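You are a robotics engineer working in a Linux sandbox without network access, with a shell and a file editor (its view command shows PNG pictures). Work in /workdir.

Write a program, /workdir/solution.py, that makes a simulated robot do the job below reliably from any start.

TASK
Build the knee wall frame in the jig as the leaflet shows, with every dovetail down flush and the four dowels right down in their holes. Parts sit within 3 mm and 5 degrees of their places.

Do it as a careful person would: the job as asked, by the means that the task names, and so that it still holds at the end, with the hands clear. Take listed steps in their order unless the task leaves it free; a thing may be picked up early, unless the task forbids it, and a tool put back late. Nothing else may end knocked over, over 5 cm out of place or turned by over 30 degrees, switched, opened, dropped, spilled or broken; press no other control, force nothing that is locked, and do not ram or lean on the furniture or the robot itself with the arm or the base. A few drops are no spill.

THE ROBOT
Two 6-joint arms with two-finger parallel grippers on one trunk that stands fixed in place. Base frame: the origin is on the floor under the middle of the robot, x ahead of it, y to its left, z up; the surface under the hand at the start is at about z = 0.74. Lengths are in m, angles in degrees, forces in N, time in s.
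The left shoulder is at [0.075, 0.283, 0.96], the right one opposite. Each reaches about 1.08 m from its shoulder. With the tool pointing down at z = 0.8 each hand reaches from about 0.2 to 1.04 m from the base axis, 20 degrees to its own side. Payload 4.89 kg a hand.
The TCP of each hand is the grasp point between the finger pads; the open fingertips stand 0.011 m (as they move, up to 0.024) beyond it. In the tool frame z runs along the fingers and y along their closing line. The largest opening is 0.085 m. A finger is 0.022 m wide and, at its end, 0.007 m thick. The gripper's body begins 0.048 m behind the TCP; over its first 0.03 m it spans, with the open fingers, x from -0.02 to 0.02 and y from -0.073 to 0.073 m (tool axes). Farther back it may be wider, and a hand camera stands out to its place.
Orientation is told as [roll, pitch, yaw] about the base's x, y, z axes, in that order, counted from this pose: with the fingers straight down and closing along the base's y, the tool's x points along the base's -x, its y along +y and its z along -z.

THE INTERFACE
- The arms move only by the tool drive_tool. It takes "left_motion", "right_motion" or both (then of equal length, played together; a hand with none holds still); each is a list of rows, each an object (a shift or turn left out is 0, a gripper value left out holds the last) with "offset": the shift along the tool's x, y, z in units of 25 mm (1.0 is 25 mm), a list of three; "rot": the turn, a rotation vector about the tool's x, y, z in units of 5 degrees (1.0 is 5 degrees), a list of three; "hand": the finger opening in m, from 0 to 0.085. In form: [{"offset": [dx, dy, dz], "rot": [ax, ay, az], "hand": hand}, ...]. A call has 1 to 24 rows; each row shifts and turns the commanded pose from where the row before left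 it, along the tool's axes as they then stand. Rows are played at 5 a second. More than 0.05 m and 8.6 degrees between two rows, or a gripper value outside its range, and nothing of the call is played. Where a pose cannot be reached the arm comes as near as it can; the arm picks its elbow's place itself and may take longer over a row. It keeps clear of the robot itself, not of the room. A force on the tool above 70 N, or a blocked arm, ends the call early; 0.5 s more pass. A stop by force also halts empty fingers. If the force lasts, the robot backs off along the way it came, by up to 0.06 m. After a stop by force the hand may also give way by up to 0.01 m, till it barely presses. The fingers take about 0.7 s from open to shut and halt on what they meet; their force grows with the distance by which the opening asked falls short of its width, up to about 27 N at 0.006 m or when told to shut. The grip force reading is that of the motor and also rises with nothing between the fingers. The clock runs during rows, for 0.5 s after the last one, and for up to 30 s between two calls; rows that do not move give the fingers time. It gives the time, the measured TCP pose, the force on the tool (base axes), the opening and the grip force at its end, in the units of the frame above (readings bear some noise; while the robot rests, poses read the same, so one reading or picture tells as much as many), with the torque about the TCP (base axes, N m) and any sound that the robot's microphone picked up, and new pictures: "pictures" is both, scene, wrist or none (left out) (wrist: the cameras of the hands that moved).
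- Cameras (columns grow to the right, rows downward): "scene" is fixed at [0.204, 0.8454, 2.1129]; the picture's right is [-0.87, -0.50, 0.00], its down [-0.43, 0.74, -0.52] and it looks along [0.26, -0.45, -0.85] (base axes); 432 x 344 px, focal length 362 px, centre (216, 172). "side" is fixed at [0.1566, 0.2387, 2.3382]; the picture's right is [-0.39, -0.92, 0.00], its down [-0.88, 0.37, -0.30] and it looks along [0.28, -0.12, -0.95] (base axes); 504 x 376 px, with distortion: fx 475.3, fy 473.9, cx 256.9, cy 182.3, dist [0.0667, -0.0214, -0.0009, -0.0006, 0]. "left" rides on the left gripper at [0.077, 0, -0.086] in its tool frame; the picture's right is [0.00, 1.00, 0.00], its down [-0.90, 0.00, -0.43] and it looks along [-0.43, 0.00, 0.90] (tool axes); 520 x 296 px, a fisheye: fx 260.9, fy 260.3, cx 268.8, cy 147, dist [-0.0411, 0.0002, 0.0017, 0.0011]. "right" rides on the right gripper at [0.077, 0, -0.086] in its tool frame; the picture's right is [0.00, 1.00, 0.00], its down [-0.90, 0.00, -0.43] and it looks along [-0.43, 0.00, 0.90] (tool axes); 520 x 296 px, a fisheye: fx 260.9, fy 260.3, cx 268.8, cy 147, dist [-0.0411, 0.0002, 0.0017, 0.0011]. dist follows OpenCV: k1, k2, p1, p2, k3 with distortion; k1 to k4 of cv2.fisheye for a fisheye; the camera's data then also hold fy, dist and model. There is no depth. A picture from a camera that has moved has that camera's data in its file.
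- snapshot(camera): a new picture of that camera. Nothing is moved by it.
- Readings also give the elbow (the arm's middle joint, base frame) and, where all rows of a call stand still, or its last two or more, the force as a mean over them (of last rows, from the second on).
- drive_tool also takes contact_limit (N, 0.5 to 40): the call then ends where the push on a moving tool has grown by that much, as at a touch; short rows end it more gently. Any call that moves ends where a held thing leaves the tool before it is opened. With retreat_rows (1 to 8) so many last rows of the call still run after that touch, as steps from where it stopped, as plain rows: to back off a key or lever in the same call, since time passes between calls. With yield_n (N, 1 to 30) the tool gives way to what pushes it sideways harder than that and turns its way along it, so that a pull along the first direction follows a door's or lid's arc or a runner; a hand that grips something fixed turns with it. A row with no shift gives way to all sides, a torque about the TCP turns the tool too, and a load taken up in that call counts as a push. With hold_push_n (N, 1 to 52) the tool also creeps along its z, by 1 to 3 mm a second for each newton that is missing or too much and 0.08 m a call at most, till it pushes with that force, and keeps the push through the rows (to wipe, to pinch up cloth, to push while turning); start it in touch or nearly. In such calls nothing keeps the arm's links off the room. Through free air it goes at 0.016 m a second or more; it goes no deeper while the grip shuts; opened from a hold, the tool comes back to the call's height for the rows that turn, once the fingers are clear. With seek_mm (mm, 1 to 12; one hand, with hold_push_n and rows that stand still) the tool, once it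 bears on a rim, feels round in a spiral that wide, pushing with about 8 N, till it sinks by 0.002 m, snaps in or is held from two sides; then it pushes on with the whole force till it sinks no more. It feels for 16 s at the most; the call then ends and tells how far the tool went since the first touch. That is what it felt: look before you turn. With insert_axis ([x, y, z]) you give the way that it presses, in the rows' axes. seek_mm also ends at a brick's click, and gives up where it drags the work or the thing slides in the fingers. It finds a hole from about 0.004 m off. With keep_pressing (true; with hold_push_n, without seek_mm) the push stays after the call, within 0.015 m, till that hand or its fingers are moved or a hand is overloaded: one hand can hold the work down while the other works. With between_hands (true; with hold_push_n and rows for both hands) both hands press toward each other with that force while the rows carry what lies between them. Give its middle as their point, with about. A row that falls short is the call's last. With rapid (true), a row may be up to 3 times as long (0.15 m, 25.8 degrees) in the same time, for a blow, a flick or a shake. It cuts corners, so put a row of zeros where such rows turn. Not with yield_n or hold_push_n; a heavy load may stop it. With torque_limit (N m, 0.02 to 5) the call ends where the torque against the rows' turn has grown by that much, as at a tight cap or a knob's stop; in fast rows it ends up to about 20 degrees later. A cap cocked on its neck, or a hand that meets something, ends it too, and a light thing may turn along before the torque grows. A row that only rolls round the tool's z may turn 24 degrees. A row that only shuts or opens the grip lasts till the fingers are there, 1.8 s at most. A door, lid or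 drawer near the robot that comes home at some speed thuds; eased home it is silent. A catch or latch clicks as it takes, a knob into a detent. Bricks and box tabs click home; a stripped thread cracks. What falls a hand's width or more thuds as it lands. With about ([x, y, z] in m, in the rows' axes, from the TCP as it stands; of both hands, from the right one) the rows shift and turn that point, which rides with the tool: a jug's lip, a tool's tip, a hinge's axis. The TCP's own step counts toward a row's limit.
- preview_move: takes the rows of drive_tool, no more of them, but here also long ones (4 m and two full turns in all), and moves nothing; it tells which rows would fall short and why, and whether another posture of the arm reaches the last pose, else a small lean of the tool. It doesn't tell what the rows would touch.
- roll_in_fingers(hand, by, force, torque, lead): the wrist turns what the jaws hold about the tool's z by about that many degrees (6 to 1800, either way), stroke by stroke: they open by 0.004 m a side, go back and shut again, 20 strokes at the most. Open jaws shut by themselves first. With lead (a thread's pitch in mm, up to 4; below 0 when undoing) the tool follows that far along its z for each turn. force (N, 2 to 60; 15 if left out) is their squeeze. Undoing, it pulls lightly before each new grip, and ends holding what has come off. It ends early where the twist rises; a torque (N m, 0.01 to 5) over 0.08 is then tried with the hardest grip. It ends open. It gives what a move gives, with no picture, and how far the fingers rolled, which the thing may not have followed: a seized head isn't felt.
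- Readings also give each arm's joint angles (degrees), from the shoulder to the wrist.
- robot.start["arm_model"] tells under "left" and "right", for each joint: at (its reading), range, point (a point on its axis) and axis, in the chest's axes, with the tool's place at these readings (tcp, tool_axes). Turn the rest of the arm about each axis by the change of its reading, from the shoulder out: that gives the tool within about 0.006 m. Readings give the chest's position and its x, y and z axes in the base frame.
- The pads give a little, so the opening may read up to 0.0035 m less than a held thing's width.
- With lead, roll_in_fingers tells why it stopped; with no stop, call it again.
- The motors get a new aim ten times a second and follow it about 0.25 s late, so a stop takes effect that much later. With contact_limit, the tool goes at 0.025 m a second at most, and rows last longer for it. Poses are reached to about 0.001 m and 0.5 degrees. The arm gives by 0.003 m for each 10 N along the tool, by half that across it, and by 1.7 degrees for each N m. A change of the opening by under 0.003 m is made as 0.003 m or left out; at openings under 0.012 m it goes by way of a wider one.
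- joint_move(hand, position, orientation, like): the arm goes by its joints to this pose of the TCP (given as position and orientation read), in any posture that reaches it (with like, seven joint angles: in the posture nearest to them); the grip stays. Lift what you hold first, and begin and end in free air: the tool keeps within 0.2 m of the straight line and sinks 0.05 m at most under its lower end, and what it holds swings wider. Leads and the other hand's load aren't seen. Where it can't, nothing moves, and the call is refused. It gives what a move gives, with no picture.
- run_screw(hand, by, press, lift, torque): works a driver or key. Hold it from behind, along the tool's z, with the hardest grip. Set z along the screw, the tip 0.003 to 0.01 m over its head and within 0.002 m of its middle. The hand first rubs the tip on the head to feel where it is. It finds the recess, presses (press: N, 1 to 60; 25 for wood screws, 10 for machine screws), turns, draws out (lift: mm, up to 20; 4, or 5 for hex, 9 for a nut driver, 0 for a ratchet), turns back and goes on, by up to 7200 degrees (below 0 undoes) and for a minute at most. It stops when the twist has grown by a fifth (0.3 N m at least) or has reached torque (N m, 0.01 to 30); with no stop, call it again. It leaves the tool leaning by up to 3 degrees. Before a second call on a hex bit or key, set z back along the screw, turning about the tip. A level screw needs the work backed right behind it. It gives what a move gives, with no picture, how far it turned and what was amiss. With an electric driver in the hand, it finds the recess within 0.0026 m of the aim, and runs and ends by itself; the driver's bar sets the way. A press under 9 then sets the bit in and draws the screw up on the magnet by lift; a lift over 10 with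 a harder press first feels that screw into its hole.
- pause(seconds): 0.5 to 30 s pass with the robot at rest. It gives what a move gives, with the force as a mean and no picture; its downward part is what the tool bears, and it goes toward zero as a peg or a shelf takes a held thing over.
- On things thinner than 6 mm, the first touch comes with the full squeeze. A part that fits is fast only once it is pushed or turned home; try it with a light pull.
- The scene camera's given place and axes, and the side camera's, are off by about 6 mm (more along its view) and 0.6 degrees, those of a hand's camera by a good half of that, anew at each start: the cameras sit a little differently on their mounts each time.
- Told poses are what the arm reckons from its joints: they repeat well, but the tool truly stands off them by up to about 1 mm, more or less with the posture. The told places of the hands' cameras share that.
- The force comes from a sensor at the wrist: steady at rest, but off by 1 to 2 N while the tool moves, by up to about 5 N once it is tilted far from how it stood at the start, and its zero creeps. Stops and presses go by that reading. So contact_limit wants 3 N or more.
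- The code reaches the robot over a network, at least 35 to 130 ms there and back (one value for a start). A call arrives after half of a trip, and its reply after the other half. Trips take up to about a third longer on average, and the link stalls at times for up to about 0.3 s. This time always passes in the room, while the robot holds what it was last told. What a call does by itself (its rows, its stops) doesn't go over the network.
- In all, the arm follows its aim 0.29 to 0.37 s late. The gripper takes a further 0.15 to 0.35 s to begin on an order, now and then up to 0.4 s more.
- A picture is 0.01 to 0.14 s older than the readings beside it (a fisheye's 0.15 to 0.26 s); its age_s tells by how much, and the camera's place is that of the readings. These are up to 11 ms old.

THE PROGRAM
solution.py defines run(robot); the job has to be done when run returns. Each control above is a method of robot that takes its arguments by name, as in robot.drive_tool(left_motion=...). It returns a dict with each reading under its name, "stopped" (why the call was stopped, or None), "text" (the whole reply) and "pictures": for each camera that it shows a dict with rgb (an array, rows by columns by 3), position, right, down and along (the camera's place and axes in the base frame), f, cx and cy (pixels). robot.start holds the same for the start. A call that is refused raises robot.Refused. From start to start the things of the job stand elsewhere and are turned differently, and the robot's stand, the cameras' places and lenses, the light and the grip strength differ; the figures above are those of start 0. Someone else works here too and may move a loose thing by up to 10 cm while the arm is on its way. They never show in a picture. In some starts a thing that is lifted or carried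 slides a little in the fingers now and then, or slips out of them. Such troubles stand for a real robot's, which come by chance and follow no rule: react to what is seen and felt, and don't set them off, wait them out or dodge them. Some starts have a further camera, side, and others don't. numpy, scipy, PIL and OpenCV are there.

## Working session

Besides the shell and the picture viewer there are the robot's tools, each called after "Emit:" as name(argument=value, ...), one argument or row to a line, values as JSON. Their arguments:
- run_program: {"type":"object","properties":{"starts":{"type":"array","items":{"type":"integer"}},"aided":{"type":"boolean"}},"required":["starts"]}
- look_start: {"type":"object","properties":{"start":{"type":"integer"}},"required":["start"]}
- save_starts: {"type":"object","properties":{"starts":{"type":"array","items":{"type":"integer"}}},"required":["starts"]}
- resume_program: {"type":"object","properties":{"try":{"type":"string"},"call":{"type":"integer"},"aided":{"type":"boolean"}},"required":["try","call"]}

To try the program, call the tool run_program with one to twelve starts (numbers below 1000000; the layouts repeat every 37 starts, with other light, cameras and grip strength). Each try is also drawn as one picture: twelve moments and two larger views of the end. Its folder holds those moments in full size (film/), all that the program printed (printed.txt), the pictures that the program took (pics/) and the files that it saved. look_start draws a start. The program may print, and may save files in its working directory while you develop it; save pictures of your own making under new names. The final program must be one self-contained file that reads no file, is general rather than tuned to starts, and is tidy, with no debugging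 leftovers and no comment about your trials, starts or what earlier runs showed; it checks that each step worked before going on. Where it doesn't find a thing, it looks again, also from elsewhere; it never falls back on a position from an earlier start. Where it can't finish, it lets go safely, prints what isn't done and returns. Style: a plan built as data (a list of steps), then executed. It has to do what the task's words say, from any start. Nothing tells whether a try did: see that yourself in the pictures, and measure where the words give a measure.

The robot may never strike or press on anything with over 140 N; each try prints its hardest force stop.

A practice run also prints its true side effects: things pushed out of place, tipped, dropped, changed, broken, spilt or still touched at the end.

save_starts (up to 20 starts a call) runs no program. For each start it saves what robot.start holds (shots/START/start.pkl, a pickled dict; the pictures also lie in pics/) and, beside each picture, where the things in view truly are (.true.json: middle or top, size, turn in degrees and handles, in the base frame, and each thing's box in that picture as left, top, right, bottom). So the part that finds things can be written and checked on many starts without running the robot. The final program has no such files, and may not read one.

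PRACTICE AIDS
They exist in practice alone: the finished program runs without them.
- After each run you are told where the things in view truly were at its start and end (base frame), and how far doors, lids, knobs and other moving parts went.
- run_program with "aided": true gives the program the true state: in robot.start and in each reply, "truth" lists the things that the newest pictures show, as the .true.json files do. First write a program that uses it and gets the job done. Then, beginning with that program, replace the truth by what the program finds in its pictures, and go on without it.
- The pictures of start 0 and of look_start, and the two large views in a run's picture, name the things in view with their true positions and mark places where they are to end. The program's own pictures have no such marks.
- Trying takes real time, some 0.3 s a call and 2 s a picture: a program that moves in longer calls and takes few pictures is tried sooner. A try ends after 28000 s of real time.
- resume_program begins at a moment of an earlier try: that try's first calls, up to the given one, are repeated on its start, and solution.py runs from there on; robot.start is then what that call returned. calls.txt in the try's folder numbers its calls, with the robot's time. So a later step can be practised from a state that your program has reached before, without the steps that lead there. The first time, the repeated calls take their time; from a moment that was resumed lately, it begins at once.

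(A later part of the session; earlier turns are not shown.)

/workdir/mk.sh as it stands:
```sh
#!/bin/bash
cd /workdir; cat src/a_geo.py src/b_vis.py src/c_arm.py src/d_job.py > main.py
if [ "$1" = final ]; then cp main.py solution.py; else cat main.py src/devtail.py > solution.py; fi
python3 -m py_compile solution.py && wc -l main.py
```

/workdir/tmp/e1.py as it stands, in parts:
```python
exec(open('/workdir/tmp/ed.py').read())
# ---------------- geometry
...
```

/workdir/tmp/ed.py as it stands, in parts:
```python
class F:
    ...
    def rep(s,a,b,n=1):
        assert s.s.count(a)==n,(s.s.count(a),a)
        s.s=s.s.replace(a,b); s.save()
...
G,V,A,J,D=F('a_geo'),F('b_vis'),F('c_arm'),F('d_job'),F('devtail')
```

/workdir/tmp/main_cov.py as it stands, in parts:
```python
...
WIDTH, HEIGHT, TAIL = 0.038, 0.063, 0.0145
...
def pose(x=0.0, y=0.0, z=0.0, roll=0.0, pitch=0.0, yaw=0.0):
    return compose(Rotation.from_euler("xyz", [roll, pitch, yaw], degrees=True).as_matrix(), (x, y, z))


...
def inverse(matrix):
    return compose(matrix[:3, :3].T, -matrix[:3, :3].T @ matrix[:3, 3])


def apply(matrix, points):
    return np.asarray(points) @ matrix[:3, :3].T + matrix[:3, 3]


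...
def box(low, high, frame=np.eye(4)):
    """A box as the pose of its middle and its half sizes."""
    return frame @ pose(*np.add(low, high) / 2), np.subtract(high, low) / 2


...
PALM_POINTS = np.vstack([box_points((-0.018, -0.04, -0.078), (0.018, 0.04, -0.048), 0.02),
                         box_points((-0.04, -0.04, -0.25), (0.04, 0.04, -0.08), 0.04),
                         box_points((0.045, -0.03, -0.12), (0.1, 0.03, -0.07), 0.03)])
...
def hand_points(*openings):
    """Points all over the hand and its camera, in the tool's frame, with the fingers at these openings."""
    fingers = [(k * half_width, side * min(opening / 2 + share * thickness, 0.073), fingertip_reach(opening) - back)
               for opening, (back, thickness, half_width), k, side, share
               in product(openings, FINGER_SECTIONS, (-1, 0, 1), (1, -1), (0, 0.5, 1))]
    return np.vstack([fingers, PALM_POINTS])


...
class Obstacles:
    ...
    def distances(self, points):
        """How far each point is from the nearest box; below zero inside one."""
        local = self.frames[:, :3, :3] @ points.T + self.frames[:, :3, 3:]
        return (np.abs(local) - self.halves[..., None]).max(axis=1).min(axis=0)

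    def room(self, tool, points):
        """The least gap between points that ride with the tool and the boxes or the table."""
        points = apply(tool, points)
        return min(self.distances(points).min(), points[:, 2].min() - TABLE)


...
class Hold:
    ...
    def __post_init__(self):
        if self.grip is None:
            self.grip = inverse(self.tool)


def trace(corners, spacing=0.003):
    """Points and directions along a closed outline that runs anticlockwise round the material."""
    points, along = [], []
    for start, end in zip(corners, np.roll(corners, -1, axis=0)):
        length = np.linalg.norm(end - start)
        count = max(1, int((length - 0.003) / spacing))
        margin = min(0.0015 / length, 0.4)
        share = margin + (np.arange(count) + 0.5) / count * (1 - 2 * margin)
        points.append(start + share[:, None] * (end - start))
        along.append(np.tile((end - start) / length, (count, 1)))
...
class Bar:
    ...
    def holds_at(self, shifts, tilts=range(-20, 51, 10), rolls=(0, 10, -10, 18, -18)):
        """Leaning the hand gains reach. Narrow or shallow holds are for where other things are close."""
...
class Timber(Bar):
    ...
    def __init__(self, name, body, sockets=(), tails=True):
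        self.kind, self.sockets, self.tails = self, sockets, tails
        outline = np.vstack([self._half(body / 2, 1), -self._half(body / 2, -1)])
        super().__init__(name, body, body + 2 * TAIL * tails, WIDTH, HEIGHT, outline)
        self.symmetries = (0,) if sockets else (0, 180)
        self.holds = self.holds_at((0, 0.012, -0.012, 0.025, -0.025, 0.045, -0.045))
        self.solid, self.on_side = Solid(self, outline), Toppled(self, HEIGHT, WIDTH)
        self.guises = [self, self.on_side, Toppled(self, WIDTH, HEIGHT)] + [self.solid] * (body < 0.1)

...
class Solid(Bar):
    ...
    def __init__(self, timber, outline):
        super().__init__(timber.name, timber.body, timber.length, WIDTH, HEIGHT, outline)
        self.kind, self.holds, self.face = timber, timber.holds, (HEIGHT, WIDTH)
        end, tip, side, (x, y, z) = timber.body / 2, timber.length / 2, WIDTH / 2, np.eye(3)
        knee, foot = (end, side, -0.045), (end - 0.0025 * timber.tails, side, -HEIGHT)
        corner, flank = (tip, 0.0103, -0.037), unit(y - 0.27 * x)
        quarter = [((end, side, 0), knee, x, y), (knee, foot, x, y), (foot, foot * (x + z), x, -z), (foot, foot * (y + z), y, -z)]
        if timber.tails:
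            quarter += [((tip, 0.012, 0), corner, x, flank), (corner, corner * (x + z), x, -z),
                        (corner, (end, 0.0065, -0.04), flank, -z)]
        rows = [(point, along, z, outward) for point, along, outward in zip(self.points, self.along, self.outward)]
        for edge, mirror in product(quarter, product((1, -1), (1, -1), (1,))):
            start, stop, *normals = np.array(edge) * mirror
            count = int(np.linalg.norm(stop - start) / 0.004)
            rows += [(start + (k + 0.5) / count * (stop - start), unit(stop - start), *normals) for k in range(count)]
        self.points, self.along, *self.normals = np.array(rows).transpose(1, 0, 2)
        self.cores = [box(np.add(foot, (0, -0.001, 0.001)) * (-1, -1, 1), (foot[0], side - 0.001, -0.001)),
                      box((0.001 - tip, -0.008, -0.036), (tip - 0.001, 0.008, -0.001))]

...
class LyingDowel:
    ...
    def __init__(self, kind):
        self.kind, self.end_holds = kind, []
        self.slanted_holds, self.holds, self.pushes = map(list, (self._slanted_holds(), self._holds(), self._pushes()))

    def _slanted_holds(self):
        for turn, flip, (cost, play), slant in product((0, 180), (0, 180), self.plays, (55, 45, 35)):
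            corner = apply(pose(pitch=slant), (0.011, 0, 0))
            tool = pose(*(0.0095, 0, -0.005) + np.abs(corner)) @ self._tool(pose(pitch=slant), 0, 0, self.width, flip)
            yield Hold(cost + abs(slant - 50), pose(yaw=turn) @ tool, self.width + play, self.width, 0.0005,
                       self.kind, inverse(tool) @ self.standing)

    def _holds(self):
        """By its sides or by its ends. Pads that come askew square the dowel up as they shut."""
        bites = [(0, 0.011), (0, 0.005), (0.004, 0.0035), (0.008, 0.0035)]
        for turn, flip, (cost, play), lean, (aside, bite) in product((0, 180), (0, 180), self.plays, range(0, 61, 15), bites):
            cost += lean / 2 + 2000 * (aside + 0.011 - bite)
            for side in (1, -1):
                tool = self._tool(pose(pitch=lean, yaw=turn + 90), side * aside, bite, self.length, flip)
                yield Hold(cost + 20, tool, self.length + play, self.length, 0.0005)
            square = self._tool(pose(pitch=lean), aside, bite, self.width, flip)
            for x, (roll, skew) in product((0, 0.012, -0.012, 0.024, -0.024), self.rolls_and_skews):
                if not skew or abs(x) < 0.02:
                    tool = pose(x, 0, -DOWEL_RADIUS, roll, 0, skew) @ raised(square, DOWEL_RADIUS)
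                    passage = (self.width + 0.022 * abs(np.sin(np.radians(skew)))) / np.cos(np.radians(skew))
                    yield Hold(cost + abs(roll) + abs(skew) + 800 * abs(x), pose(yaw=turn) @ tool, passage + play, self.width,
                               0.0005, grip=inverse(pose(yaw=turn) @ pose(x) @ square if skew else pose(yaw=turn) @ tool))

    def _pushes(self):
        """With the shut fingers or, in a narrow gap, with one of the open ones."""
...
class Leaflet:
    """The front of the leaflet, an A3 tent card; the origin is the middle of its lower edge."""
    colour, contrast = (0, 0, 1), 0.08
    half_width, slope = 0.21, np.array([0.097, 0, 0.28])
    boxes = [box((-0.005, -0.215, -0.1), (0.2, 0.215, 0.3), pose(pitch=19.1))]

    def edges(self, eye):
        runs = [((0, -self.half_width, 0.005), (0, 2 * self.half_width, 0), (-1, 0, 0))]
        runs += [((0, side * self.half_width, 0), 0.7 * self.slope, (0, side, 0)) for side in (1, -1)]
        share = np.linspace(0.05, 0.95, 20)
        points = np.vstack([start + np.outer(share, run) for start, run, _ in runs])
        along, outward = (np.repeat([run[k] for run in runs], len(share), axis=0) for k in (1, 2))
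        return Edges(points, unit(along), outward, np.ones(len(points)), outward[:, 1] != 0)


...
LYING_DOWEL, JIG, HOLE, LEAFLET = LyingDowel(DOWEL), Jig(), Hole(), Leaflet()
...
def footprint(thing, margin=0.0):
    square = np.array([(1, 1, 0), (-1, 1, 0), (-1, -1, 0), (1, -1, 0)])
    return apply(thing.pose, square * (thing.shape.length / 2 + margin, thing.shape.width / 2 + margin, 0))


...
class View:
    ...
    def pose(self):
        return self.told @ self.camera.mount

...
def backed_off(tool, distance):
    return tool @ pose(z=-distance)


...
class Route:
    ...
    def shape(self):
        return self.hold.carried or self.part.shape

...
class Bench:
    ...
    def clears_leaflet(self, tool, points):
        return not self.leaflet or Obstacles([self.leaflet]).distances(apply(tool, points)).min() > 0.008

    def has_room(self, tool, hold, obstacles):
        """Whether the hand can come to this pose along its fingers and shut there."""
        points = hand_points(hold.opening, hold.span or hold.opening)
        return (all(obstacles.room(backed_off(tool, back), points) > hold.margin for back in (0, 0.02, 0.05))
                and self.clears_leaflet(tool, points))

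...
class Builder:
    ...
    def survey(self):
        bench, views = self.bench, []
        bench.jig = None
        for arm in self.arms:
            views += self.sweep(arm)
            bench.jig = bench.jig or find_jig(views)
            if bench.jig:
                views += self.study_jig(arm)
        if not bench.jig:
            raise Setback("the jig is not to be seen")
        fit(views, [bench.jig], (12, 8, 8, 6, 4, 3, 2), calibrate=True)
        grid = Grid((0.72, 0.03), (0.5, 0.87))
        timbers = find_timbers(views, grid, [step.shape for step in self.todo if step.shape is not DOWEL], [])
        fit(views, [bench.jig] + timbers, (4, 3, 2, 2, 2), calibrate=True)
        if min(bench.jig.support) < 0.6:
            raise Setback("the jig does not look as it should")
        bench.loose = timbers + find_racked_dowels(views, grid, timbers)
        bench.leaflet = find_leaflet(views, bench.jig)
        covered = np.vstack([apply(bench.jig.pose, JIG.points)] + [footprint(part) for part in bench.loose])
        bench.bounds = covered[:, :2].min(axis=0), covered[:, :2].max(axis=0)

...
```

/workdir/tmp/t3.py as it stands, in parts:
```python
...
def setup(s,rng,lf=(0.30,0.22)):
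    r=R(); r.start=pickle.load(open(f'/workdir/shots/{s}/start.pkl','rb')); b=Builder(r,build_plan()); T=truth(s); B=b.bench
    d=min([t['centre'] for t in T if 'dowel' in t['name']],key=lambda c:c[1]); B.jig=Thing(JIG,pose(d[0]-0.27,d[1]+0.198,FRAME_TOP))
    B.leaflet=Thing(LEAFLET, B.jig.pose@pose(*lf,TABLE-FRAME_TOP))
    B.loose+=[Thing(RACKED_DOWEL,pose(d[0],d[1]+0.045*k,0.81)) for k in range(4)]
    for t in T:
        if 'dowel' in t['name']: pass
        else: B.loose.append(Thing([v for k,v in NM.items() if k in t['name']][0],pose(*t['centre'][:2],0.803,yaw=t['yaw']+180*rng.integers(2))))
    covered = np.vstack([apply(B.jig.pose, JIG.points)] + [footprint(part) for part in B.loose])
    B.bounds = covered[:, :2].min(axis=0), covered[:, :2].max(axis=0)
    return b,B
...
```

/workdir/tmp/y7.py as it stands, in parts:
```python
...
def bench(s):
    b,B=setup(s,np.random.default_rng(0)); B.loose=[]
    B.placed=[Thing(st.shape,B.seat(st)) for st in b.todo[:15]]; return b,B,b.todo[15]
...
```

```bash
cd /workdir; cat tmp/ed.py; cat src/b_vis.py
```

```text
class F:
    def __init__(s,n): s.p=f'/workdir/src/{n}.py'; s.s=open(s.p).read()
    def rep(s,a,b,n=1):
        assert s.s.count(a)==n,(s.s.count(a),a)
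        s.s=s.s.replace(a,b); s.save()
    def between(s,a,b,new):
        assert s.s.count(a)==1,a
        i=s.s.index(a); j=s.s.index(b,i); s.s=s.s[:i]+new+s.s[j:]; s.save()
    def save(s): open(s.p,'w').write(s.s)
G,V,A,J,D=F('a_geo'),F('b_vis'),F('c_arm'),F('d_job'),F('devtail')


# ---------------------------------------------------------------- pictures

@dataclass(eq=False)
class Camera:
    """What is learnt about a hand camera: the error of its mount and the colour it gives the table."""
    mount: np.ndarray
    grey: np.ndarray


class View:
    """One picture of a hand camera, with the tool's pose at that moment."""

    def __init__(self, camera, picture, tool, opening):
        self.camera, self.lens, self.tool, self.rgb = camera, picture, tool, picture["rgb"]
        axes = np.array([picture["right"], picture["down"], picture["along"]]).T
        self.told = compose(Rotation.from_matrix(axes).as_matrix(), picture["position"])
        self.field = np.zeros(self.rgb.shape[:2], np.uint8)
        cv2.circle(self.field, (round(picture["cx"]), round(picture["cy"])), round(1.04 * picture["f"]), 1, -1)
        self.field[[0, 1, -2, -1]] = self.field[:, [0, 1, -2, -1]] = 0
        self.clear = self.field & ~self._fingers(opening)

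    def _fingers(self, opening):
        tip, pad = fingertip_reach(opening), opening / 2
        finger = [(0.013, pad - 0.003, tip + 0.002), (0.013, pad + 0.010, tip + 0.002),
                  (0.016, pad + 0.015, tip - 0.035), (0.016, pad - 0.003, tip - 0.045)]
        links = [(0.02, pad - 0.001, tip - 0.04), (0.02, pad + 0.034, tip - 0.039),
                 (0.02, 0.075, -0.08), (0.02, 0.006, -0.07)]
        palm = [(0.023, 0, -0.044), (0.023, 0.04, -0.044), (0.023, 0.04, -0.07), (0.023, 0, -0.07)]
        mask = np.zeros_like(self.field)
        for hull, side in product((finger, links, palm), (1, -1)):
            corners = [(k * x, side * y, z) for x, y, z in hull for k in (1, -1)]
            pixels = self.project(apply(inverse(self.pose) @ self.tool, corners))
            cv2.fillConvexPoly(mask, cv2.convexHull(pixels.astype(np.int32)), 1)
        return mask

    @property
    def pose(self):
        return self.told @ self.camera.mount

    @cached_property
    def image(self):
        """The picture in units of the table's grey. Where bright wood is clipped, its blue tells the rest."""
        image = self.rgb / self.camera.grey
        lost = np.maximum(image[..., 2:] * (1.43, 1.23, 1) - image, 0)
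        return (image + lost * ramp(self.rgb.astype(float), 240, 254)).astype(np.float32)

    def project(self, points):
        """Pixel indices (column, row) of points in the camera's frame."""
        lens = self.lens
        radius = np.hypot(points[..., 0], points[..., 1]) + 1e-12
        angle = np.minimum(np.arctan2(radius, points[..., 2]), 1.4)
        scale = angle * np.polyval([*lens["dist"][::-1], 1], angle ** 2) / radius
        return np.stack([lens["cx"] - 0.5 + lens["f"] * scale * points[..., 0],
                         lens["cy"] - 0.5 + lens["fy"] * scale * points[..., 1]], axis=-1).astype(np.float32)

    def shows(self, pixels, held=False):
        """Which of a grid of pixels are in clear view; for a held thing, also those near the fingers."""
        return cv2.remap(self.field if held else self.clear, pixels, None, cv2.INTER_NEAREST) > 0

    def look_at(self, points, raw=False):
        """The colour at a grid of points in the base frame, and which of them are in clear view."""
        pixels = self.project(apply(inverse(self.pose), points))
        return cv2.remap(self.rgb if raw else self.image, pixels, None, cv2.INTER_LINEAR), self.shows(pixels)


def table_grey(views):
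    grid = Grid((0.7, 0), (0.4, 0.65), 0.01)
    colours = np.vstack([colour[seen] for colour, seen in (view.look_at(grid.at(TABLE), raw=True) for view in views)])
    warmth = colours[:, 0] / (colours[:, 2] + 1e-3)
    cool = colours[warmth < np.median(warmth)]
    low, high = np.percentile(cool[:, 1], (60, 85))
    return np.median(cool[(cool[:, 1] >= low) & (cool[:, 1] <= high)], axis=0)


# ---------------------------------------------------------------- fitting shapes to edges

@dataclass
class Match:
    """How far (in pixels) the edges in a picture lie from those of a thing, and what moves them."""
    offset: np.ndarray
    weight: np.ndarray
    found: np.ndarray
    crosswise: np.ndarray
    by_thing: np.ndarray
    by_camera: np.ndarray


def step_height(drop, shape, held):
    """How strong an edge is. A timber's flanks, and its top under the hand, lie in shade: there any change counts."""
    shaded = isinstance(shape, Bar if held else Solid)
    return np.linalg.norm(drop, axis=-1) * 0.7 if shaded else drop @ shape.colour


def match_edges(view, image, camera, thing, reach, held):
    """Looks across each of the thing's edges for the strongest step within reach pixels."""
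    shape, relative = thing.shape, inverse(camera) @ thing.pose
    edges = shape.edges(inverse(relative)[:3, 3])
    rotation, focal = relative[:3, :3], view.lens["f"]
    points = apply(relative, edges.points)
    pixels = view.project(points)
    seen = view.shows(pixels[None], held)[0]
    if seen.sum() < 4:
        return None
    points, pixels, rays = points[seen], pixels[seen], unit(points[seen])
    normal = unit(np.cross(rays, edges.along[seen] @ rotation.T))
    normal *= np.sign(np.sum(normal * (edges.outward[seen] @ rotation.T), axis=1))[:, None]
    across = view.project(rays + normal / focal) - pixels
    along = view.project(rays + np.cross(normal, rays) / focal) - pixels
    steps = np.arange(-reach - 1, reach + 1.01, 0.25, dtype=np.float32)
    lines = pixels[:, None] + steps[:, None] * across[:, None]
    profile = sum(cv2.remap(image, lines + k * along[:, None], None, cv2.INTER_CUBIC) for k in (-1, 0, 1)) / 3
    drop = step_height(profile[:, :-6] - profile[:, 6:], shape, held)
    peak = np.clip(drop.argmax(axis=1), 1, drop.shape[1] - 2)
    before, top, after = (drop[np.arange(len(peak)), peak + k] for k in (-1, 0, 1))
    found = (top > shape.contrast) & (top >= before) & (top >= after)
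    offset = steps[3:-3][peak] + 0.125 * np.clip((before - after) / (before - 2 * top + after - 1e-9), -1, 1)
    gain = normal * focal / np.linalg.norm(points, axis=1)[:, None]
    own = gain @ rotation
    return Match(offset, edges.weight[seen], found, edges.crosswise[seen],
                 np.c_[own, np.radians(np.cross(edges.points[seen], own))],
                 -np.c_[gain, np.radians(np.cross(points, gain))])


def fit(views, things, reaches=(6, 4, 3, 2, 2), calibrate=False, held=False):
    """Moves the things, and with calibrate the camera mounts, until their edges lie on those seen.

    Each thing's support is then the share of its edges that the pictures bear out.
    """
    cameras = list(dict.fromkeys(view.camera for view in views))
    wobble = (3e-4,) * 3 + (0.04,) * 3 if len(views) > 1 else (1e-6,) * 6
    mount = (0.004, 0.004, 0.007) + (0.5,) * 3 if calibrate else (1e-6,) * 6
    slack = np.array([thing.slack for thing in things] + [wobble] * len(views) + [mount] * len(cameras))
    twists = np.zeros(slack.shape)
    poses, mounts = [thing.pose for thing in things], [camera.mount for camera in cameras]
    images = [view.image for view in views]
    for reach in reaches:
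        normal, gradient = np.diag(slack.ravel() ** -2.0), -(twists / slack ** 2).ravel()
        tally = np.zeros((len(things), 2, 2))
        for (v, view), (t, thing) in product(enumerate(views, len(things)), enumerate(things)):
            match = match_edges(view, images[v - len(things)], view.pose @ twisted(twists[v]), thing, reach, held)
            if match is None:
                continue
            blocks = (t, v, len(things) + len(views) + cameras.index(view.camera))
            columns = np.concatenate([6 * block + np.arange(6) for block in blocks])
            jacobian = np.hstack([match.by_thing, match.by_camera, match.by_camera])
            scale = reach / 4
            weight = match.weight * match.found / (scale ** 2 + match.offset ** 2)
            normal[np.ix_(columns, columns)] += jacobian.T @ (jacobian * weight[:, None])
            gradient[columns] += jacobian.T @ (weight * match.offset)
            near = match.found & (np.abs(match.offset) < 0.6 * reach)
            np.add.at(tally[t], match.crosswise.astype(int), np.c_[match.weight * near, match.weight])
        twists += np.linalg.solve(normal, gradient).reshape(-1, 6)
        for thing, start, twist, counts in zip(things, poses, twists, tally):
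            thing.pose = start @ twisted(twist)
            thing.support = (counts[:, 0] + 0.15) / (counts[:, 1] + 0.3)
        for camera, start, twist in zip(cameras, mounts, twists[-len(cameras):]):
            camera.mount = start @ twisted(twist)


def scan(views, thing, poses, straddle, held=False):
    """Puts the thing at the one of many poses at which its edges show best."""
    poses, scores = np.array(poses), np.zeros((len(poses), 2, 2))
    for view in views:
        image = cv2.GaussianBlur(view.image, (0, 0), 1.5)
        edges = thing.shape.edges(apply(inverse(thing.pose), view.pose[:3, 3]))
        groups = np.c_[edges.crosswise, ~edges.crosswise] * edges.weight[:, None]
        for first in range(0, len(poses), 1000):
            relative = inverse(view.pose) @ poses[first:first + 1000]
            inner, outer = (view.project((edges.points + k * straddle * edges.outward) @ relative[:, :3, :3].mT
                                         + relative[:, None, :3, 3]) for k in (-1, 1))
            seen = view.shows(outer, held)
            drop = cv2.remap(image, inner, None, cv2.INTER_LINEAR) - cv2.remap(image, outer, None, cv2.INTER_LINEAR)
            strength = np.tanh(step_height(drop, thing.shape, held) / 0.3) * seen
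            scores[first:first + 1000] += np.dstack([strength @ groups, seen @ groups])
    thing.pose = poses[np.sum(scores[..., 0] / (scores[..., 1] + 3), axis=1).argmax()]


def find_held(view, shape, grip):
    """The part between the pads: where it was, else slid, else tipped. None if it cannot be made out."""
    def search(pitch, shifts, slack):
        held = Thing(shape, view.tool @ pose(pitch=pitch) @ grip, slack)
        scan([view], held, held.pose @ shifts, 0.0012, held=True)
        fit([view], [held], held=True)
        return held

    play, free = min(shape.length / 2 + 0.006, 0.03), (0.003, 0.0005, 0.003, 0.3, 3, 0.3)
    slack = (0.0002, 0.0005, 0.003, 0.3, 0.3, 0.3) if shape.kind is DOWEL else free
    found = [(search(0, [pose(y=aside) for aside in np.linspace(-0.002, 0.002, 9)], slack), 0)]
    if min(found[-1][0].support) < 0.7:
        found.append((search(0, [pose(z=rise) for rise in np.arange(-0.032, 0.024, 0.0005)], slack), 0.03))
    if min(found[-1][0].support) < 0.7:
        most = 100 if isinstance(shape, Solid) else 40
        shifts = np.array([pose(x, 0, z) for x, z in product(np.arange(-play, play, 0.002), np.arange(-0.03, 0.02, 0.002))])
        found += [(search(pitch, shifts, free), 0.15) for pitch in range(-most, most + 1, 4)]
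    held, _ = max(found, key=lambda entry: np.mean(entry[0].support) - entry[1])
    return held if min(held.support) > 0.4 else None


def find_hole(view, seat):
    """The dowel's seat, moved onto the hole that is seen there."""
    hole = Thing(HOLE, raised(seat, HOLE_DEPTH - DOWEL_LENGTH), (0.003, 0.003) + (1e-5,) * 4)
    fit([view], [hole], (5, 3, 2, 2))
    return raised(hole.pose, DOWEL_LENGTH - HOLE_DEPTH) if min(hole.support) > 0.6 else seat


# ---------------------------------------------------------------- searching the table

class Grid:
    """A level raster over the table: rows run along y, columns along x."""

    def __init__(self, middle, half_size, cell=0.002):
        self.cell, self.corner = cell, np.subtract(middle, half_size)
        self.xy = np.dstack(np.meshgrid(*(np.arange(0, 2 * half, cell) for half in half_size))) + self.corner

    def at(self, z):
        return np.dstack([self.xy, np.full(self.xy.shape[:2], z)]).astype(np.float32)

    def fill(self, layer, corners, value):
        cv2.fillPoly(layer, [np.round((corners[:, :2] - self.corner) / self.cell).astype(np.int32)], value)

    def mean(self, layer, corners):
        mask = np.zeros(layer.shape, np.uint8)
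        self.fill(mask, corners, 1)
        return cv2.mean(layer, mask)[0]


def woodiness(colour):
    return ramp(colour[..., 0] - 0.4 * colour[..., 2], 0.7, 1.05)


def yellowness(colour):
    return ramp((colour[..., 1] - colour[..., 2]) / (colour[..., 1] + 0.2), 0.3, 0.45)


def orangeness(colour):
    return ramp((colour[..., 0] - colour[..., 1]) / (colour[..., 0] + 0.4), 0.15, 0.22)


def evidence(views, points, quality):
    """A colour quality at a grid of points, one layer for each view; not a number where unseen."""
    return np.array([np.where(seen, quality(colour), np.nan) for colour, seen in
                     (view.look_at(points) for view in views)], np.float32)


def agreed(layers):
    """What the views that see a point agree on, but for one in many: only a surface at that very point passes."""
    ranked = np.sort(layers, axis=0)
    return np.nan_to_num(np.where(np.isfinite(layers).sum(axis=0) > 4, ranked[1], ranked[0]))


def averaged(layers):
    return np.nansum(layers, axis=0) / (np.isfinite(layers).sum(axis=0) + 0.3)


def find_jig(views):
    grid = Grid((0.65, 0), (0.5, 0.7), 0.004)
    yellow = averaged(evidence(views, grid.at(BOARD + 0.018), yellowness)).astype(np.float32)
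    stencil, best = Grid((0, 0), (0.362, 0.362), grid.cell), (0.4, None)
    for yaw in range(-44, 45, 2):
        kernel = np.zeros(stencil.xy.shape[:2], np.float32)
        for outline in JIG.outlines:
            stencil.fill(kernel, apply(pose(yaw=yaw), np.pad(outline, ((0, 0), (0, 1)))), 1)
        _, score, _, (column, row) = cv2.minMaxLoc(cv2.filter2D(yellow, -1, kernel / kernel.sum()))
        if score > best[0]:
            best = score, Thing(JIG, pose(*grid.xy[row, column], FRAME_TOP, yaw=yaw))
    return best[1]


def find_leaflet(views, jig):
    """Looks for the leaflet in the strip of table behind the jig."""
    places = product(np.arange(0.24, 0.44, 0.008), np.arange(-0.1, 0.45, 0.008), range(-12, 13, 3))
    poses = [jig.pose @ pose(x, y, TABLE - FRAME_TOP, yaw=yaw) for x, y, yaw in places]
    leaflet = Thing(LEAFLET, poses[0])
    scan(views, leaflet, poses, 0.006)
    fit(views, [leaflet])
    return leaflet


def bar_scores(layer, cell, length, width):
    """For each cell, how well a bar along x with its middle there explains the layer."""
    def band(long, wide, dx=0.0, dy=0.0):
        size = tuple(2 * round(side / cell / 2 - 0.5) + 1 for side in (long, wide))
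        return np.roll(cv2.blur(layer, size), (round(dy / cell), round(dx / cell)), axis=(0, 1))

    inside = np.minimum(*(band(length / 2 - 0.015, width - 0.01, k * (length / 4 - 0.008)) for k in (1, -1)))
    tips = sum(band(0.01, 0.014, k * (length / 2 - 0.008)) - band(0.01, 0.014, k * (length / 2 + 0.007))
               for k in (1, -1))
    sides = sum(band(length - 0.03, 0.006, 0, k * (width / 2 + 0.005)) for k in (1, -1))
    return 0.6 * inside + 0.2 * tips - 0.35 * sides


def find_bars(grid, layer, length, width=WIDTH):
    """Yields (score, x, y, yaw) of the best places for a bar of this size, the best first."""
    rows, columns = np.nonzero(cv2.erode(layer, np.ones((7, 7))) > 0.5)
    if not len(rows):
        return []
    found = []
    for yaw in np.arange(0, 180, np.clip(0.8 / length, 1.5, 6)):
        turn = cv2.getRotationMatrix2D((0, 0), yaw, 1)
        cells = np.c_[columns, rows] @ turn[:, :2].T
        turn[:, 2] = 40 - cells.min(axis=0)
        size = np.ptp(cells, axis=0).astype(int) + 80
        scores = bar_scores(cv2.warpAffine(layer, turn, tuple(size)), grid.cell, length, width)
        peaks = np.argwhere((scores > 0.5) & (scores == cv2.dilate(scores, np.ones((15, 15)))))
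        places = (peaks[:, ::-1] - turn[:, 2]) @ turn[:, :2] * grid.cell + grid.corner
        found += [(scores[tuple(peak)], *place, yaw) for peak, place in zip(peaks, places)]
    return sorted(found, reverse=True)


def socket_pattern(views, thing):
    """How much darker the places of the thing's sockets are than those where it should have none."""
    places = list(product({x for x, _ in thing.shape.sockets} | {0}, (1, -1)))
    if thing.shape is END_STUD:
        places += product((-0.088, 0.088), (1, -1))
    patch = np.array(list(product((-0.004, 0, 0.004), (0.009, 0.012), (0,))))
    points = np.array([apply(thing.pose, patch * (1, side, 1) + (x, 0, 0)) for x, side in places], np.float32)
    light = averaged(evidence(views, points, lambda colour: colour[..., 0]))
    light, cut = light.mean(axis=1), np.array([place in thing.shape.sockets for place in places])
    if not cut.any():
        return 1.0
    return float(np.mean(light[~cut]) + np.min(light[~cut])) / 2 - np.mean(light[cut])


def find_timbers(views, grid, wanted, known):
    """Timbers of the wanted shapes that stand upright on the table."""
    top, timbers = TABLE + HEIGHT, []
    layer = agreed(evidence(views, grid.at(top), woodiness))
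    for thing in known:
        grid.fill(layer, footprint(thing, 0.004), 0)
    for length in sorted({shape.length for shape in wanted}, reverse=True):
        shapes = [shape for shape in dict.fromkeys(wanted) if shape.length == length]
        missing = sum(shape.length == length for shape in wanted)
        for _, x, y, yaw in find_bars(grid, layer, length):
            options = [Thing(shape, pose(x, y, top, yaw=yaw + turn)) for shape in shapes for turn in (0, 180)]
            if not missing or grid.mean(layer, footprint(options[0], -0.012)) < 0.6:
                continue
            timber = max(options, key=lambda option: socket_pattern(views, option))
            fit(views, [timber])
            if min(timber.support) > 0.7:
                grid.fill(layer, footprint(timber, 0.004), 0)
                timbers.append(timber)
                missing -= 1
    return timbers


def find_racked_dowels(views, grid, known):
    """Dowels that stand in the rack: thin orange things that all views see at one spot."""
    layer = np.mean([averaged(evidence(views, grid.at(RACKED_DOWEL_TOP - depth), orangeness))
                     for depth in (0.008, 0.018, 0.028)], axis=0).astype(np.float32)
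    for thing in known:
        grid.fill(layer, footprint(thing, 0.008), 0)
    spots = cv2.blur(layer, (3, 3)) - cv2.blur(layer, (17, 17))
    dowels = []
    for row, column in np.argwhere((spots > 0.45) & (spots == cv2.dilate(spots, np.ones((13, 13))))):
        dowel = Thing(RACKED_DOWEL, pose(*grid.xy[row, column], RACKED_DOWEL_TOP), (0.005, 0.005) + (1e-5,) * 4)
        fit(views, [dowel], (3, 2, 2))
        if dowel.support[0] > 0.65:
            dowels.append(dowel)
    return dowels


# ---------------------------------------------------------------- searching for what has fallen

def relief(views, grid):
    """Points on wooden surfaces, each at the height at which the views agree best on the grain."""
    def features(view):
        image = view.image
        light = np.log(image.mean(axis=2) + 0.1)
        grain = cv2.GaussianBlur(light, (0, 0), 0.7) - cv2.GaussianBlur(light, (0, 0), 3)
        grain /= np.sqrt(cv2.GaussianBlur(grain ** 2, (0, 0), 3) + 1e-4)
        wood = ramp((image[..., 0] - image[..., 2]) / (image[..., 0] + 0.1), 0.08, 0.16) * ramp(image[..., 0], 0.45, 0.7)
        return np.dstack([grain, wood, light, view.clear]).astype(np.float32)

    images, heights, scores = [features(view) for view in views], np.arange(TABLE + 0.02, TABLE + 0.17, 0.002), []
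    for z in heights:
        pixels = [view.project(apply(inverse(view.pose).astype(np.float32), grid.at(z))) for view in views]
        samples = np.array([cv2.remap(image, where, None, cv2.INTER_LINEAR) for image, where in zip(images, pixels)])
        grain, wood, light, clear = np.moveaxis(samples, -1, 0)
        seen = (clear > 0.99).astype(np.float32)
        count, own = seen.sum(axis=0), (seen * grain ** 2).sum(axis=0)
        pairs = np.maximum(count - 1, 1)
        alike = cv2.blur(((seen * grain).sum(axis=0) ** 2 - own) / pairs, (7, 7)) / (cv2.blur(own, (7, 7)) + 0.3)
        spread = np.sqrt((seen * (light - (seen * light).sum(axis=0) / (pairs + 1)) ** 2).sum(axis=0) / pairs)
        scores.append((alike - cv2.blur(spread, (3, 3))) * ((seen * (1 - wood)).sum(axis=0) < 0.7) * (count >= 3))
    return np.dstack([grid.xy, heights[np.argmax(scores, axis=0)]]), np.max(scores, axis=0) > 0.4


def main_plane(points):
    """The pose of the plane, facing up, on which most of the points lie, and those points in it."""
    triples = points[np.random.default_rng(0).integers(len(points), size=(300, 3))]
    normals = unit(np.cross(triples[:, 1] - triples[:, 0], triples[:, 2] - triples[:, 0]))
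    close = np.abs(normals @ points.T - np.sum(normals * triples[:, 0], axis=1)[:, None]) < 0.002
    near = close[np.argmax(close.sum(axis=1) * (np.abs(normals[:, 2]) > 0.6))]
    for _ in range(3):
        middle = points[near].mean(axis=0)
        along, _, normal = np.linalg.svd(points[near] - middle, full_matrices=False)[2]
        near = np.abs((points - middle) @ normal) < 0.0025
    normal = normal * np.sign(normal[2])
    plane = compose(np.c_[along, np.cross(normal, along), normal], middle)
    return plane, apply(inverse(plane), points[near])


def cover_with(points, shapes, cell):
    """For each shape, the poses in the points' plane at which its upper face covers them best."""
    placings = []
    turns = np.arange(-4, 4.1, 1) if np.ptp(points[:, 0]) > 0.17 else np.arange(0, 180, 3)
    for shape in shapes:
        size = tuple(2 * round(side / cell / 2 - 0.5) + 1 for side in shape.face)
        options = []
        for turn in turns:
            cells = apply(pose(yaw=-turn), points)[:, :2] / cell
            corner = cells.min(axis=0) - size
            layer = np.zeros((np.ptp(cells, axis=0) + 2 * np.array(size)).astype(int)[::-1], np.float32)
            np.add.at(layer, tuple(np.round(cells - corner).astype(int).T[::-1]), 1)
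            inside = cv2.GaussianBlur(cv2.boxFilter(layer, -1, size, normalize=False), (0, 0), 1.5)
            _, count, _, place = cv2.minMaxLoc(inside)
            options.append((count / (np.prod(size) + len(points) - count), turn, *(place + corner) * cell))
        best = max(options)
        across = [option for option in options if abs(wrap(2 * (option[1] - best[1]))) > 120]
        placings += [(score, shape, pose(yaw=turn) @ pose(x, y)) for score, turn, x, y in [best, max(across or [best])]]
    return placings


def top_side_pattern(views, thing):
    """For a timber on its side: how much more its +y side than its -y side looks like its top."""
    timber, scores = thing.shape.kind, []
    for side in (1, -1):
        if timber.tails:
            patch = product((-1, 1), (0.007, 0.01), (0.016, 0.021, 0.026))
            points = [[(end * (timber.body / 2 + x), side * y, -0.008) for end, x, y in patch]]
            scores.append(agreed(evidence(views, apply(thing.pose, points).astype(np.float32), woodiness)).mean())
            continue
        facing = [view for view in views if side * apply(inverse(thing.pose), view.pose[:3, 3])[1] > 0.07]
        rows = [(side * HEIGHT / 2, -0.008), (side * HEIGHT / 2, -0.03), (side * 0.02, 0)]
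        points = [[(x + dx, y, z) for (x, _), dx in product(timber.sockets[1:4], (-0.025, 0, 0.025))] for y, z in rows]
        light = averaged(evidence(facing or views, apply(thing.pose, points).astype(np.float32), lambda c: c[..., 0]))
        light = light.reshape(3, -1, 3)
        scores.append(np.max(np.mean(1 - light[..., 1] / (light[..., ::2].mean(axis=2) + 0.05), axis=1)))
    return scores[0] - scores[1]


def identify(views, plane, placings, obstacles):
    """Of the timbers that could lie at these places, the one that the edges bear out best."""
    best, found = max(score for score, _, _ in placings), []
    for score, shape, place in placings:
        if score < max((0.5 if isinstance(shape, Solid) else 0.8) * best, 0.25):
            continue
        for turn in (0, 180):
            poses = shape.poses_under(plane @ place @ pose(yaw=turn))
            thing = Thing(shape, poses[len(poses) // 2], ANY_WAY)
            scan(views, thing, poses, 0.002)
            fit(views, [thing], (5, 4, 3, 2, 2))
            if isinstance(shape, Timber):
                pattern = 0.1 + 0.2 * np.clip(socket_pattern(views, thing), -0.5, 0.5) * bool(shape.sockets)
            else:
                pattern = 0.2 * top_side_pattern(views, thing) if shape is shape.kind.on_side else 0
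            core = bulk(shape, 0.003) * (shape.body / shape.length, 1, 1)
            if min(thing.support) > 0.45 and obstacles.room(thing.pose, core) > -0.011:
                sunk = max(0, TABLE - apply(thing.pose, core)[:, 2].min())
                found.append((np.sum(thing.support) + score + pattern - 50 * sunk, thing))
    return max(found, key=lambda entry: entry[0])[1] if found else None


def find_strays(views, grid, wanted, known):
    """Timbers of the wanted shapes that lie any way, and the middles of wood that could not be made out."""
    points, sure = relief(views, grid)
    sure[sure] = Obstacles(known).distances(points[sure]) > 0.004
    strays, unknown, wanted = [], [], list(wanted)
    while wanted:
        solid = cv2.morphologyEx(sure.astype(np.uint8), cv2.MORPH_OPEN, np.ones((3, 3)))
        _, labels = cv2.connectedComponents(cv2.dilate(solid, np.ones((5, 5))))
        sizes = np.bincount(labels[solid > 0], minlength=1)
        if sizes.max() < 200:
            break
        heap = (labels == sizes.argmax()) & (solid > 0)
        plane, face = main_plane(points[heap])
        shapes = [shape for timber in dict.fromkeys(wanted) for shape in timber.guises]
        stray = identify(views, plane, cover_with(face, shapes, grid.cell), Obstacles(known + strays))
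        if stray:
            sure[sure] = Obstacles([stray]).distances(points[sure]) > 0.006
            wanted.remove(stray.shape.kind)
            strays.append(stray)
        if not stray or sure[heap].mean() > 0.8:
            sure &= ~heap
            unknown.append(plane[:3, 3])
    return strays, unknown


def levelled(views, thing, held=False):
    """The thing laid exactly flat, if the pictures bear out that it lies on the table or the board."""
    level = level_under(thing, 0.009)
    if level is None:
        return thing
    flat = Thing(thing.shape, pose(*thing.pose[:2, 3], level + thing.shape.height, yaw=heading(thing.pose)))
    fit(views, [flat], (4, 3, 2, 2), held=held)
    return flat if level_under(thing) or np.mean(flat.support) > np.mean(thing.support) - 0.05 else thing


def open_views(views, thing, obstacles):
    """The views in which nothing stands in front of the thing."""
    def hidden_share(eye):
        edges = thing.shape.edges(apply(inverse(thing.pose), eye))
        return hidden_by(obstacles.boxes, eye, apply(thing.pose, edges.points)).mean()

    return [view for view in views if hidden_share(view.pose[:3, 3]) < 0.2]


def orange_clouds(views, grid, obstacles):
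    """Clouds of points that look orange in all views that can see them, the largest first."""
    points = np.array([grid.at(z) for z in np.arange(TABLE, FRAME_TOP + DOWEL_LENGTH, grid.cell)])
    layers = np.stack([evidence(views, level, orangeness) for level in points], axis=1)
    orange = np.nansum(layers, axis=0) > 1.5
    layers, likely = layers[:, orange], points[orange]
    layers[np.array([hidden_by(obstacles.boxes, view.pose[:3, 3], likely) for view in views])] = np.nan
    orange[orange] = (averaged(layers) > 0.7) & (np.nansum(layers, axis=0) > 1.5) & (obstacles.distances(likely) > 0.002)
    labels, _ = ndimage.label(orange)
    sizes = np.bincount(labels[orange])
    return [points[labels == label] for label in np.argsort(-sizes)[:5] if sizes[label] > 60]


def find_fallen_dowels(views, grid, known):
    """Dowels that lie, lean or stand anywhere."""
    obstacles, dowels = Obstacles(known), []
    for cloud in orange_clouds(views, grid, obstacles):
        middle = cloud.mean(axis=0)
        axis = np.linalg.svd(cloud - middle, full_matrices=False)[2][0]
        x, y, z = axis * np.sign(axis[2] + 1e-9)
        start = pose(*middle, pitch=-np.degrees(np.arcsin(z)), yaw=np.degrees(np.arctan2(y, x))) @ pose(z=DOWEL_RADIUS)
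        dowel = Thing(LYING_DOWEL, start, (0.005, 0.003, 0.005, 0.01, 8, 5))
        seen_from = open_views(views, dowel, obstacles)
        if len(seen_from) < 2:
            continue
        shifts = product(np.arange(-0.02, 0.021, 0.002), np.arange(-0.015, 0.01, 0.003), range(-15, 16, 5))
        scan(seen_from, dowel, [start @ pose(x, 0, z, pitch=pitch) for x, z, pitch in shifts], 0.002)
        fit(seen_from, [dowel], (4, 3, 2, 2))
        is_new = all(np.linalg.norm((other.pose - dowel.pose)[:3, 3]) > 0.01 for other in dowels)
        if is_new and min(dowel.support) > 0.35 and np.mean(dowel.support) > 0.57:
            upright = dowel.pose[2, 0] > 0.9
            dowels.append(Thing(DOWEL, dowel.pose @ LYING_DOWEL.standing) if upright else levelled(seen_from, dowel))
    return dowels
```

```bash
cd /workdir; rm -rf old/src_v5; cp -r src old/src_v5; python3 - <<'E'
exec(open('/workdir/tmp/ed.py').read())
G.rep('''        self.symmetries = (0,) if sockets else (0, 180)
        self.holds = self.holds_at((0, 0.012''','''        self.symmetries, self.push = (0,) if sockets else (0, 180), 11 if tails else 18
        self.holds = self.holds_at((0, 0.012''')
G.rep('''        self.kind, self.holds, self.face = timber, timber.holds, (HEIGHT, WIDTH)
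''','''        self.kind, self.face = timber, (HEIGHT, WIDTH)
        self.holds = self.holds_at((0, 0.012, -0.012), range(-70, 71, 10))
''')
G.rep('''        self.slanted_holds, self.holds, self.pushes = map(list, (self._slanted_holds(), self._holds(), self._pushes()))
''','''        self.slanted_holds, self.pushes = list(self._slanted_holds()), list(self._pushes())
        self.holds = [hold for hold in self._holds() if hold.lowest_point + self.height > hold.margin]
''')
G.rep('''            self.grip = inverse(self.tool)

''','''            self.grip = inverse(self.tool)

    @property
    def points(self):
        return hand_points(self.opening, self.span or self.opening)

    @property
    def lowest_point(self):
        """How low the hand gets in the frame of the carried shape."""
        return apply(inverse(self.grip), self.points)[:, 2].min()

''')
G.rep("bites = [(0, 0.011), (0, 0.005), (0.004, 0.0035), (0.008, 0.0035)]","bites = [(0, 0.005), (0, 0.0025), (0.004, 0.0035), (0.008, 0.0035)]")
G.rep("2000 * (aside + 0.011 - bite)","2000 * (aside + 0.005 - bite)")
G.rep("boxes = [box((-0.005, -0.215, -0.1), (0.2, 0.215, 0.3), pose(pitch=19.1))]","boxes = [box((0, -half_width, -0.1), (0.2, half_width, 0.3), pose(pitch=19.1))]")
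J.rep("distances(apply(tool, points)).min() > 0.008","distances(apply(tool, points)).min() > 0.013")
J.rep('''        points = hand_points(hold.opening, hold.span or hold.opening)
        return (all(obstacles.room(backed_off(tool, back), points) > hold.margin for back in (0, 0.02, 0.05))
                and self.clears_leaflet(tool, points))''','''        return (all(obstacles.room(backed_off(tool, back), hold.points) > hold.margin for back in (0, 0.02, 0.05))
                and self.clears_leaflet(tool, PALM_POINTS))''')
J.rep('''        covered = np.vstack([apply(bench.jig.pose, JIG.points)] + [footprint(part) for part in bench.loose])
''','''        covered = np.vstack([apply(bench.jig.pose, JIG.points), apply(bench.leaflet.pose, 2 * LEAFLET.slope),
                             *map(footprint, bench.loose)])
''')
E
sed -i 's/covered = np.vstack(\[apply(B.jig.pose, JIG.points)\] +/covered = np.vstack([apply(B.jig.pose, JIG.points), apply(B.leaflet.pose, 2*LEAFLET.slope)[None]] +/' tmp/t3.py; ./mk.sh; export OMP_NUM_THREADS=1; timeout 280 python3 tmp/cover.py 0 62,89,92,121,253,284,607,315,440,22;  timeout 280 python3 tmp/cover.py 1 27,188,253,283,285; wc -l tmp/ct0.txt; grep -E 'FAIL|FLOOR' tmp/ct0.txt
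```

```text
1992 main.py
62 s2 k15 dowel/lying 322 -104 -51 0 -23 -174 | move_ | 3s
89 s4 k12 dowel/lying 316 -220 -51 0 -24 145 | move_ | 4s
92 s4 k14 dowel/lying 280 107 -63 0 0 88 | slide move_ | 7s
121 s6 k12 dowel/lying 319 -190 -51 0 -25 -167 | move_ | 4s
253 s14 k14 dowel/lying 319 -54 -50 0 -25 -166 | move_ | 2s
284 s16 k14 dowel/lying 291 109 -63 0 0 90 | slide move_ | 6s
607 s36 k15 dowel/lying 288 234 -63 0 0 -87 | slide move_ | 7s
315 s18 k13 dowel/lying 241 -195 -63 0 0 85 | FAIL dowel/lying 241 -195 -63 0 0 85 | 9s
440 s26 k12 dowel/lying -217 -111 -37 0 -27 -91 | FAIL dowel/lying -217 -111 -37 0 -27 -91 | 5s
22 s0 k11 jack /end -263 -447 -34 -10 90 -156 | FAIL jack /end -263 -447 -34 -10 90 -156 | 0s
27 s1 k13 dowel/lying 234 -161 -41 0 -62 -177 | move_ | 2s
188 s11 k14 dowel/lying 290 232 -63 0 0 -73 | move_ | 3s
253 s15 k14 dowel/lying 260 -4 -60 0 -5 -94 | FAIL dowel/lying 260 -4 -60 0 -5 -94 | 5s
283 s17 k13 dowel/lying 234 -148 -41 0 -60 168 | move_ | 6s
285 s17 k14 dowel/lying 294 155 -63 0 0 -82 | slide move_ | 10s
74 tmp/ct0.txt
22 s0 k11 jack /end -263 -447 -34 -10 90 -156 | FAIL jack /end -263 -447 -34 -10 90 -156 | 0s
```

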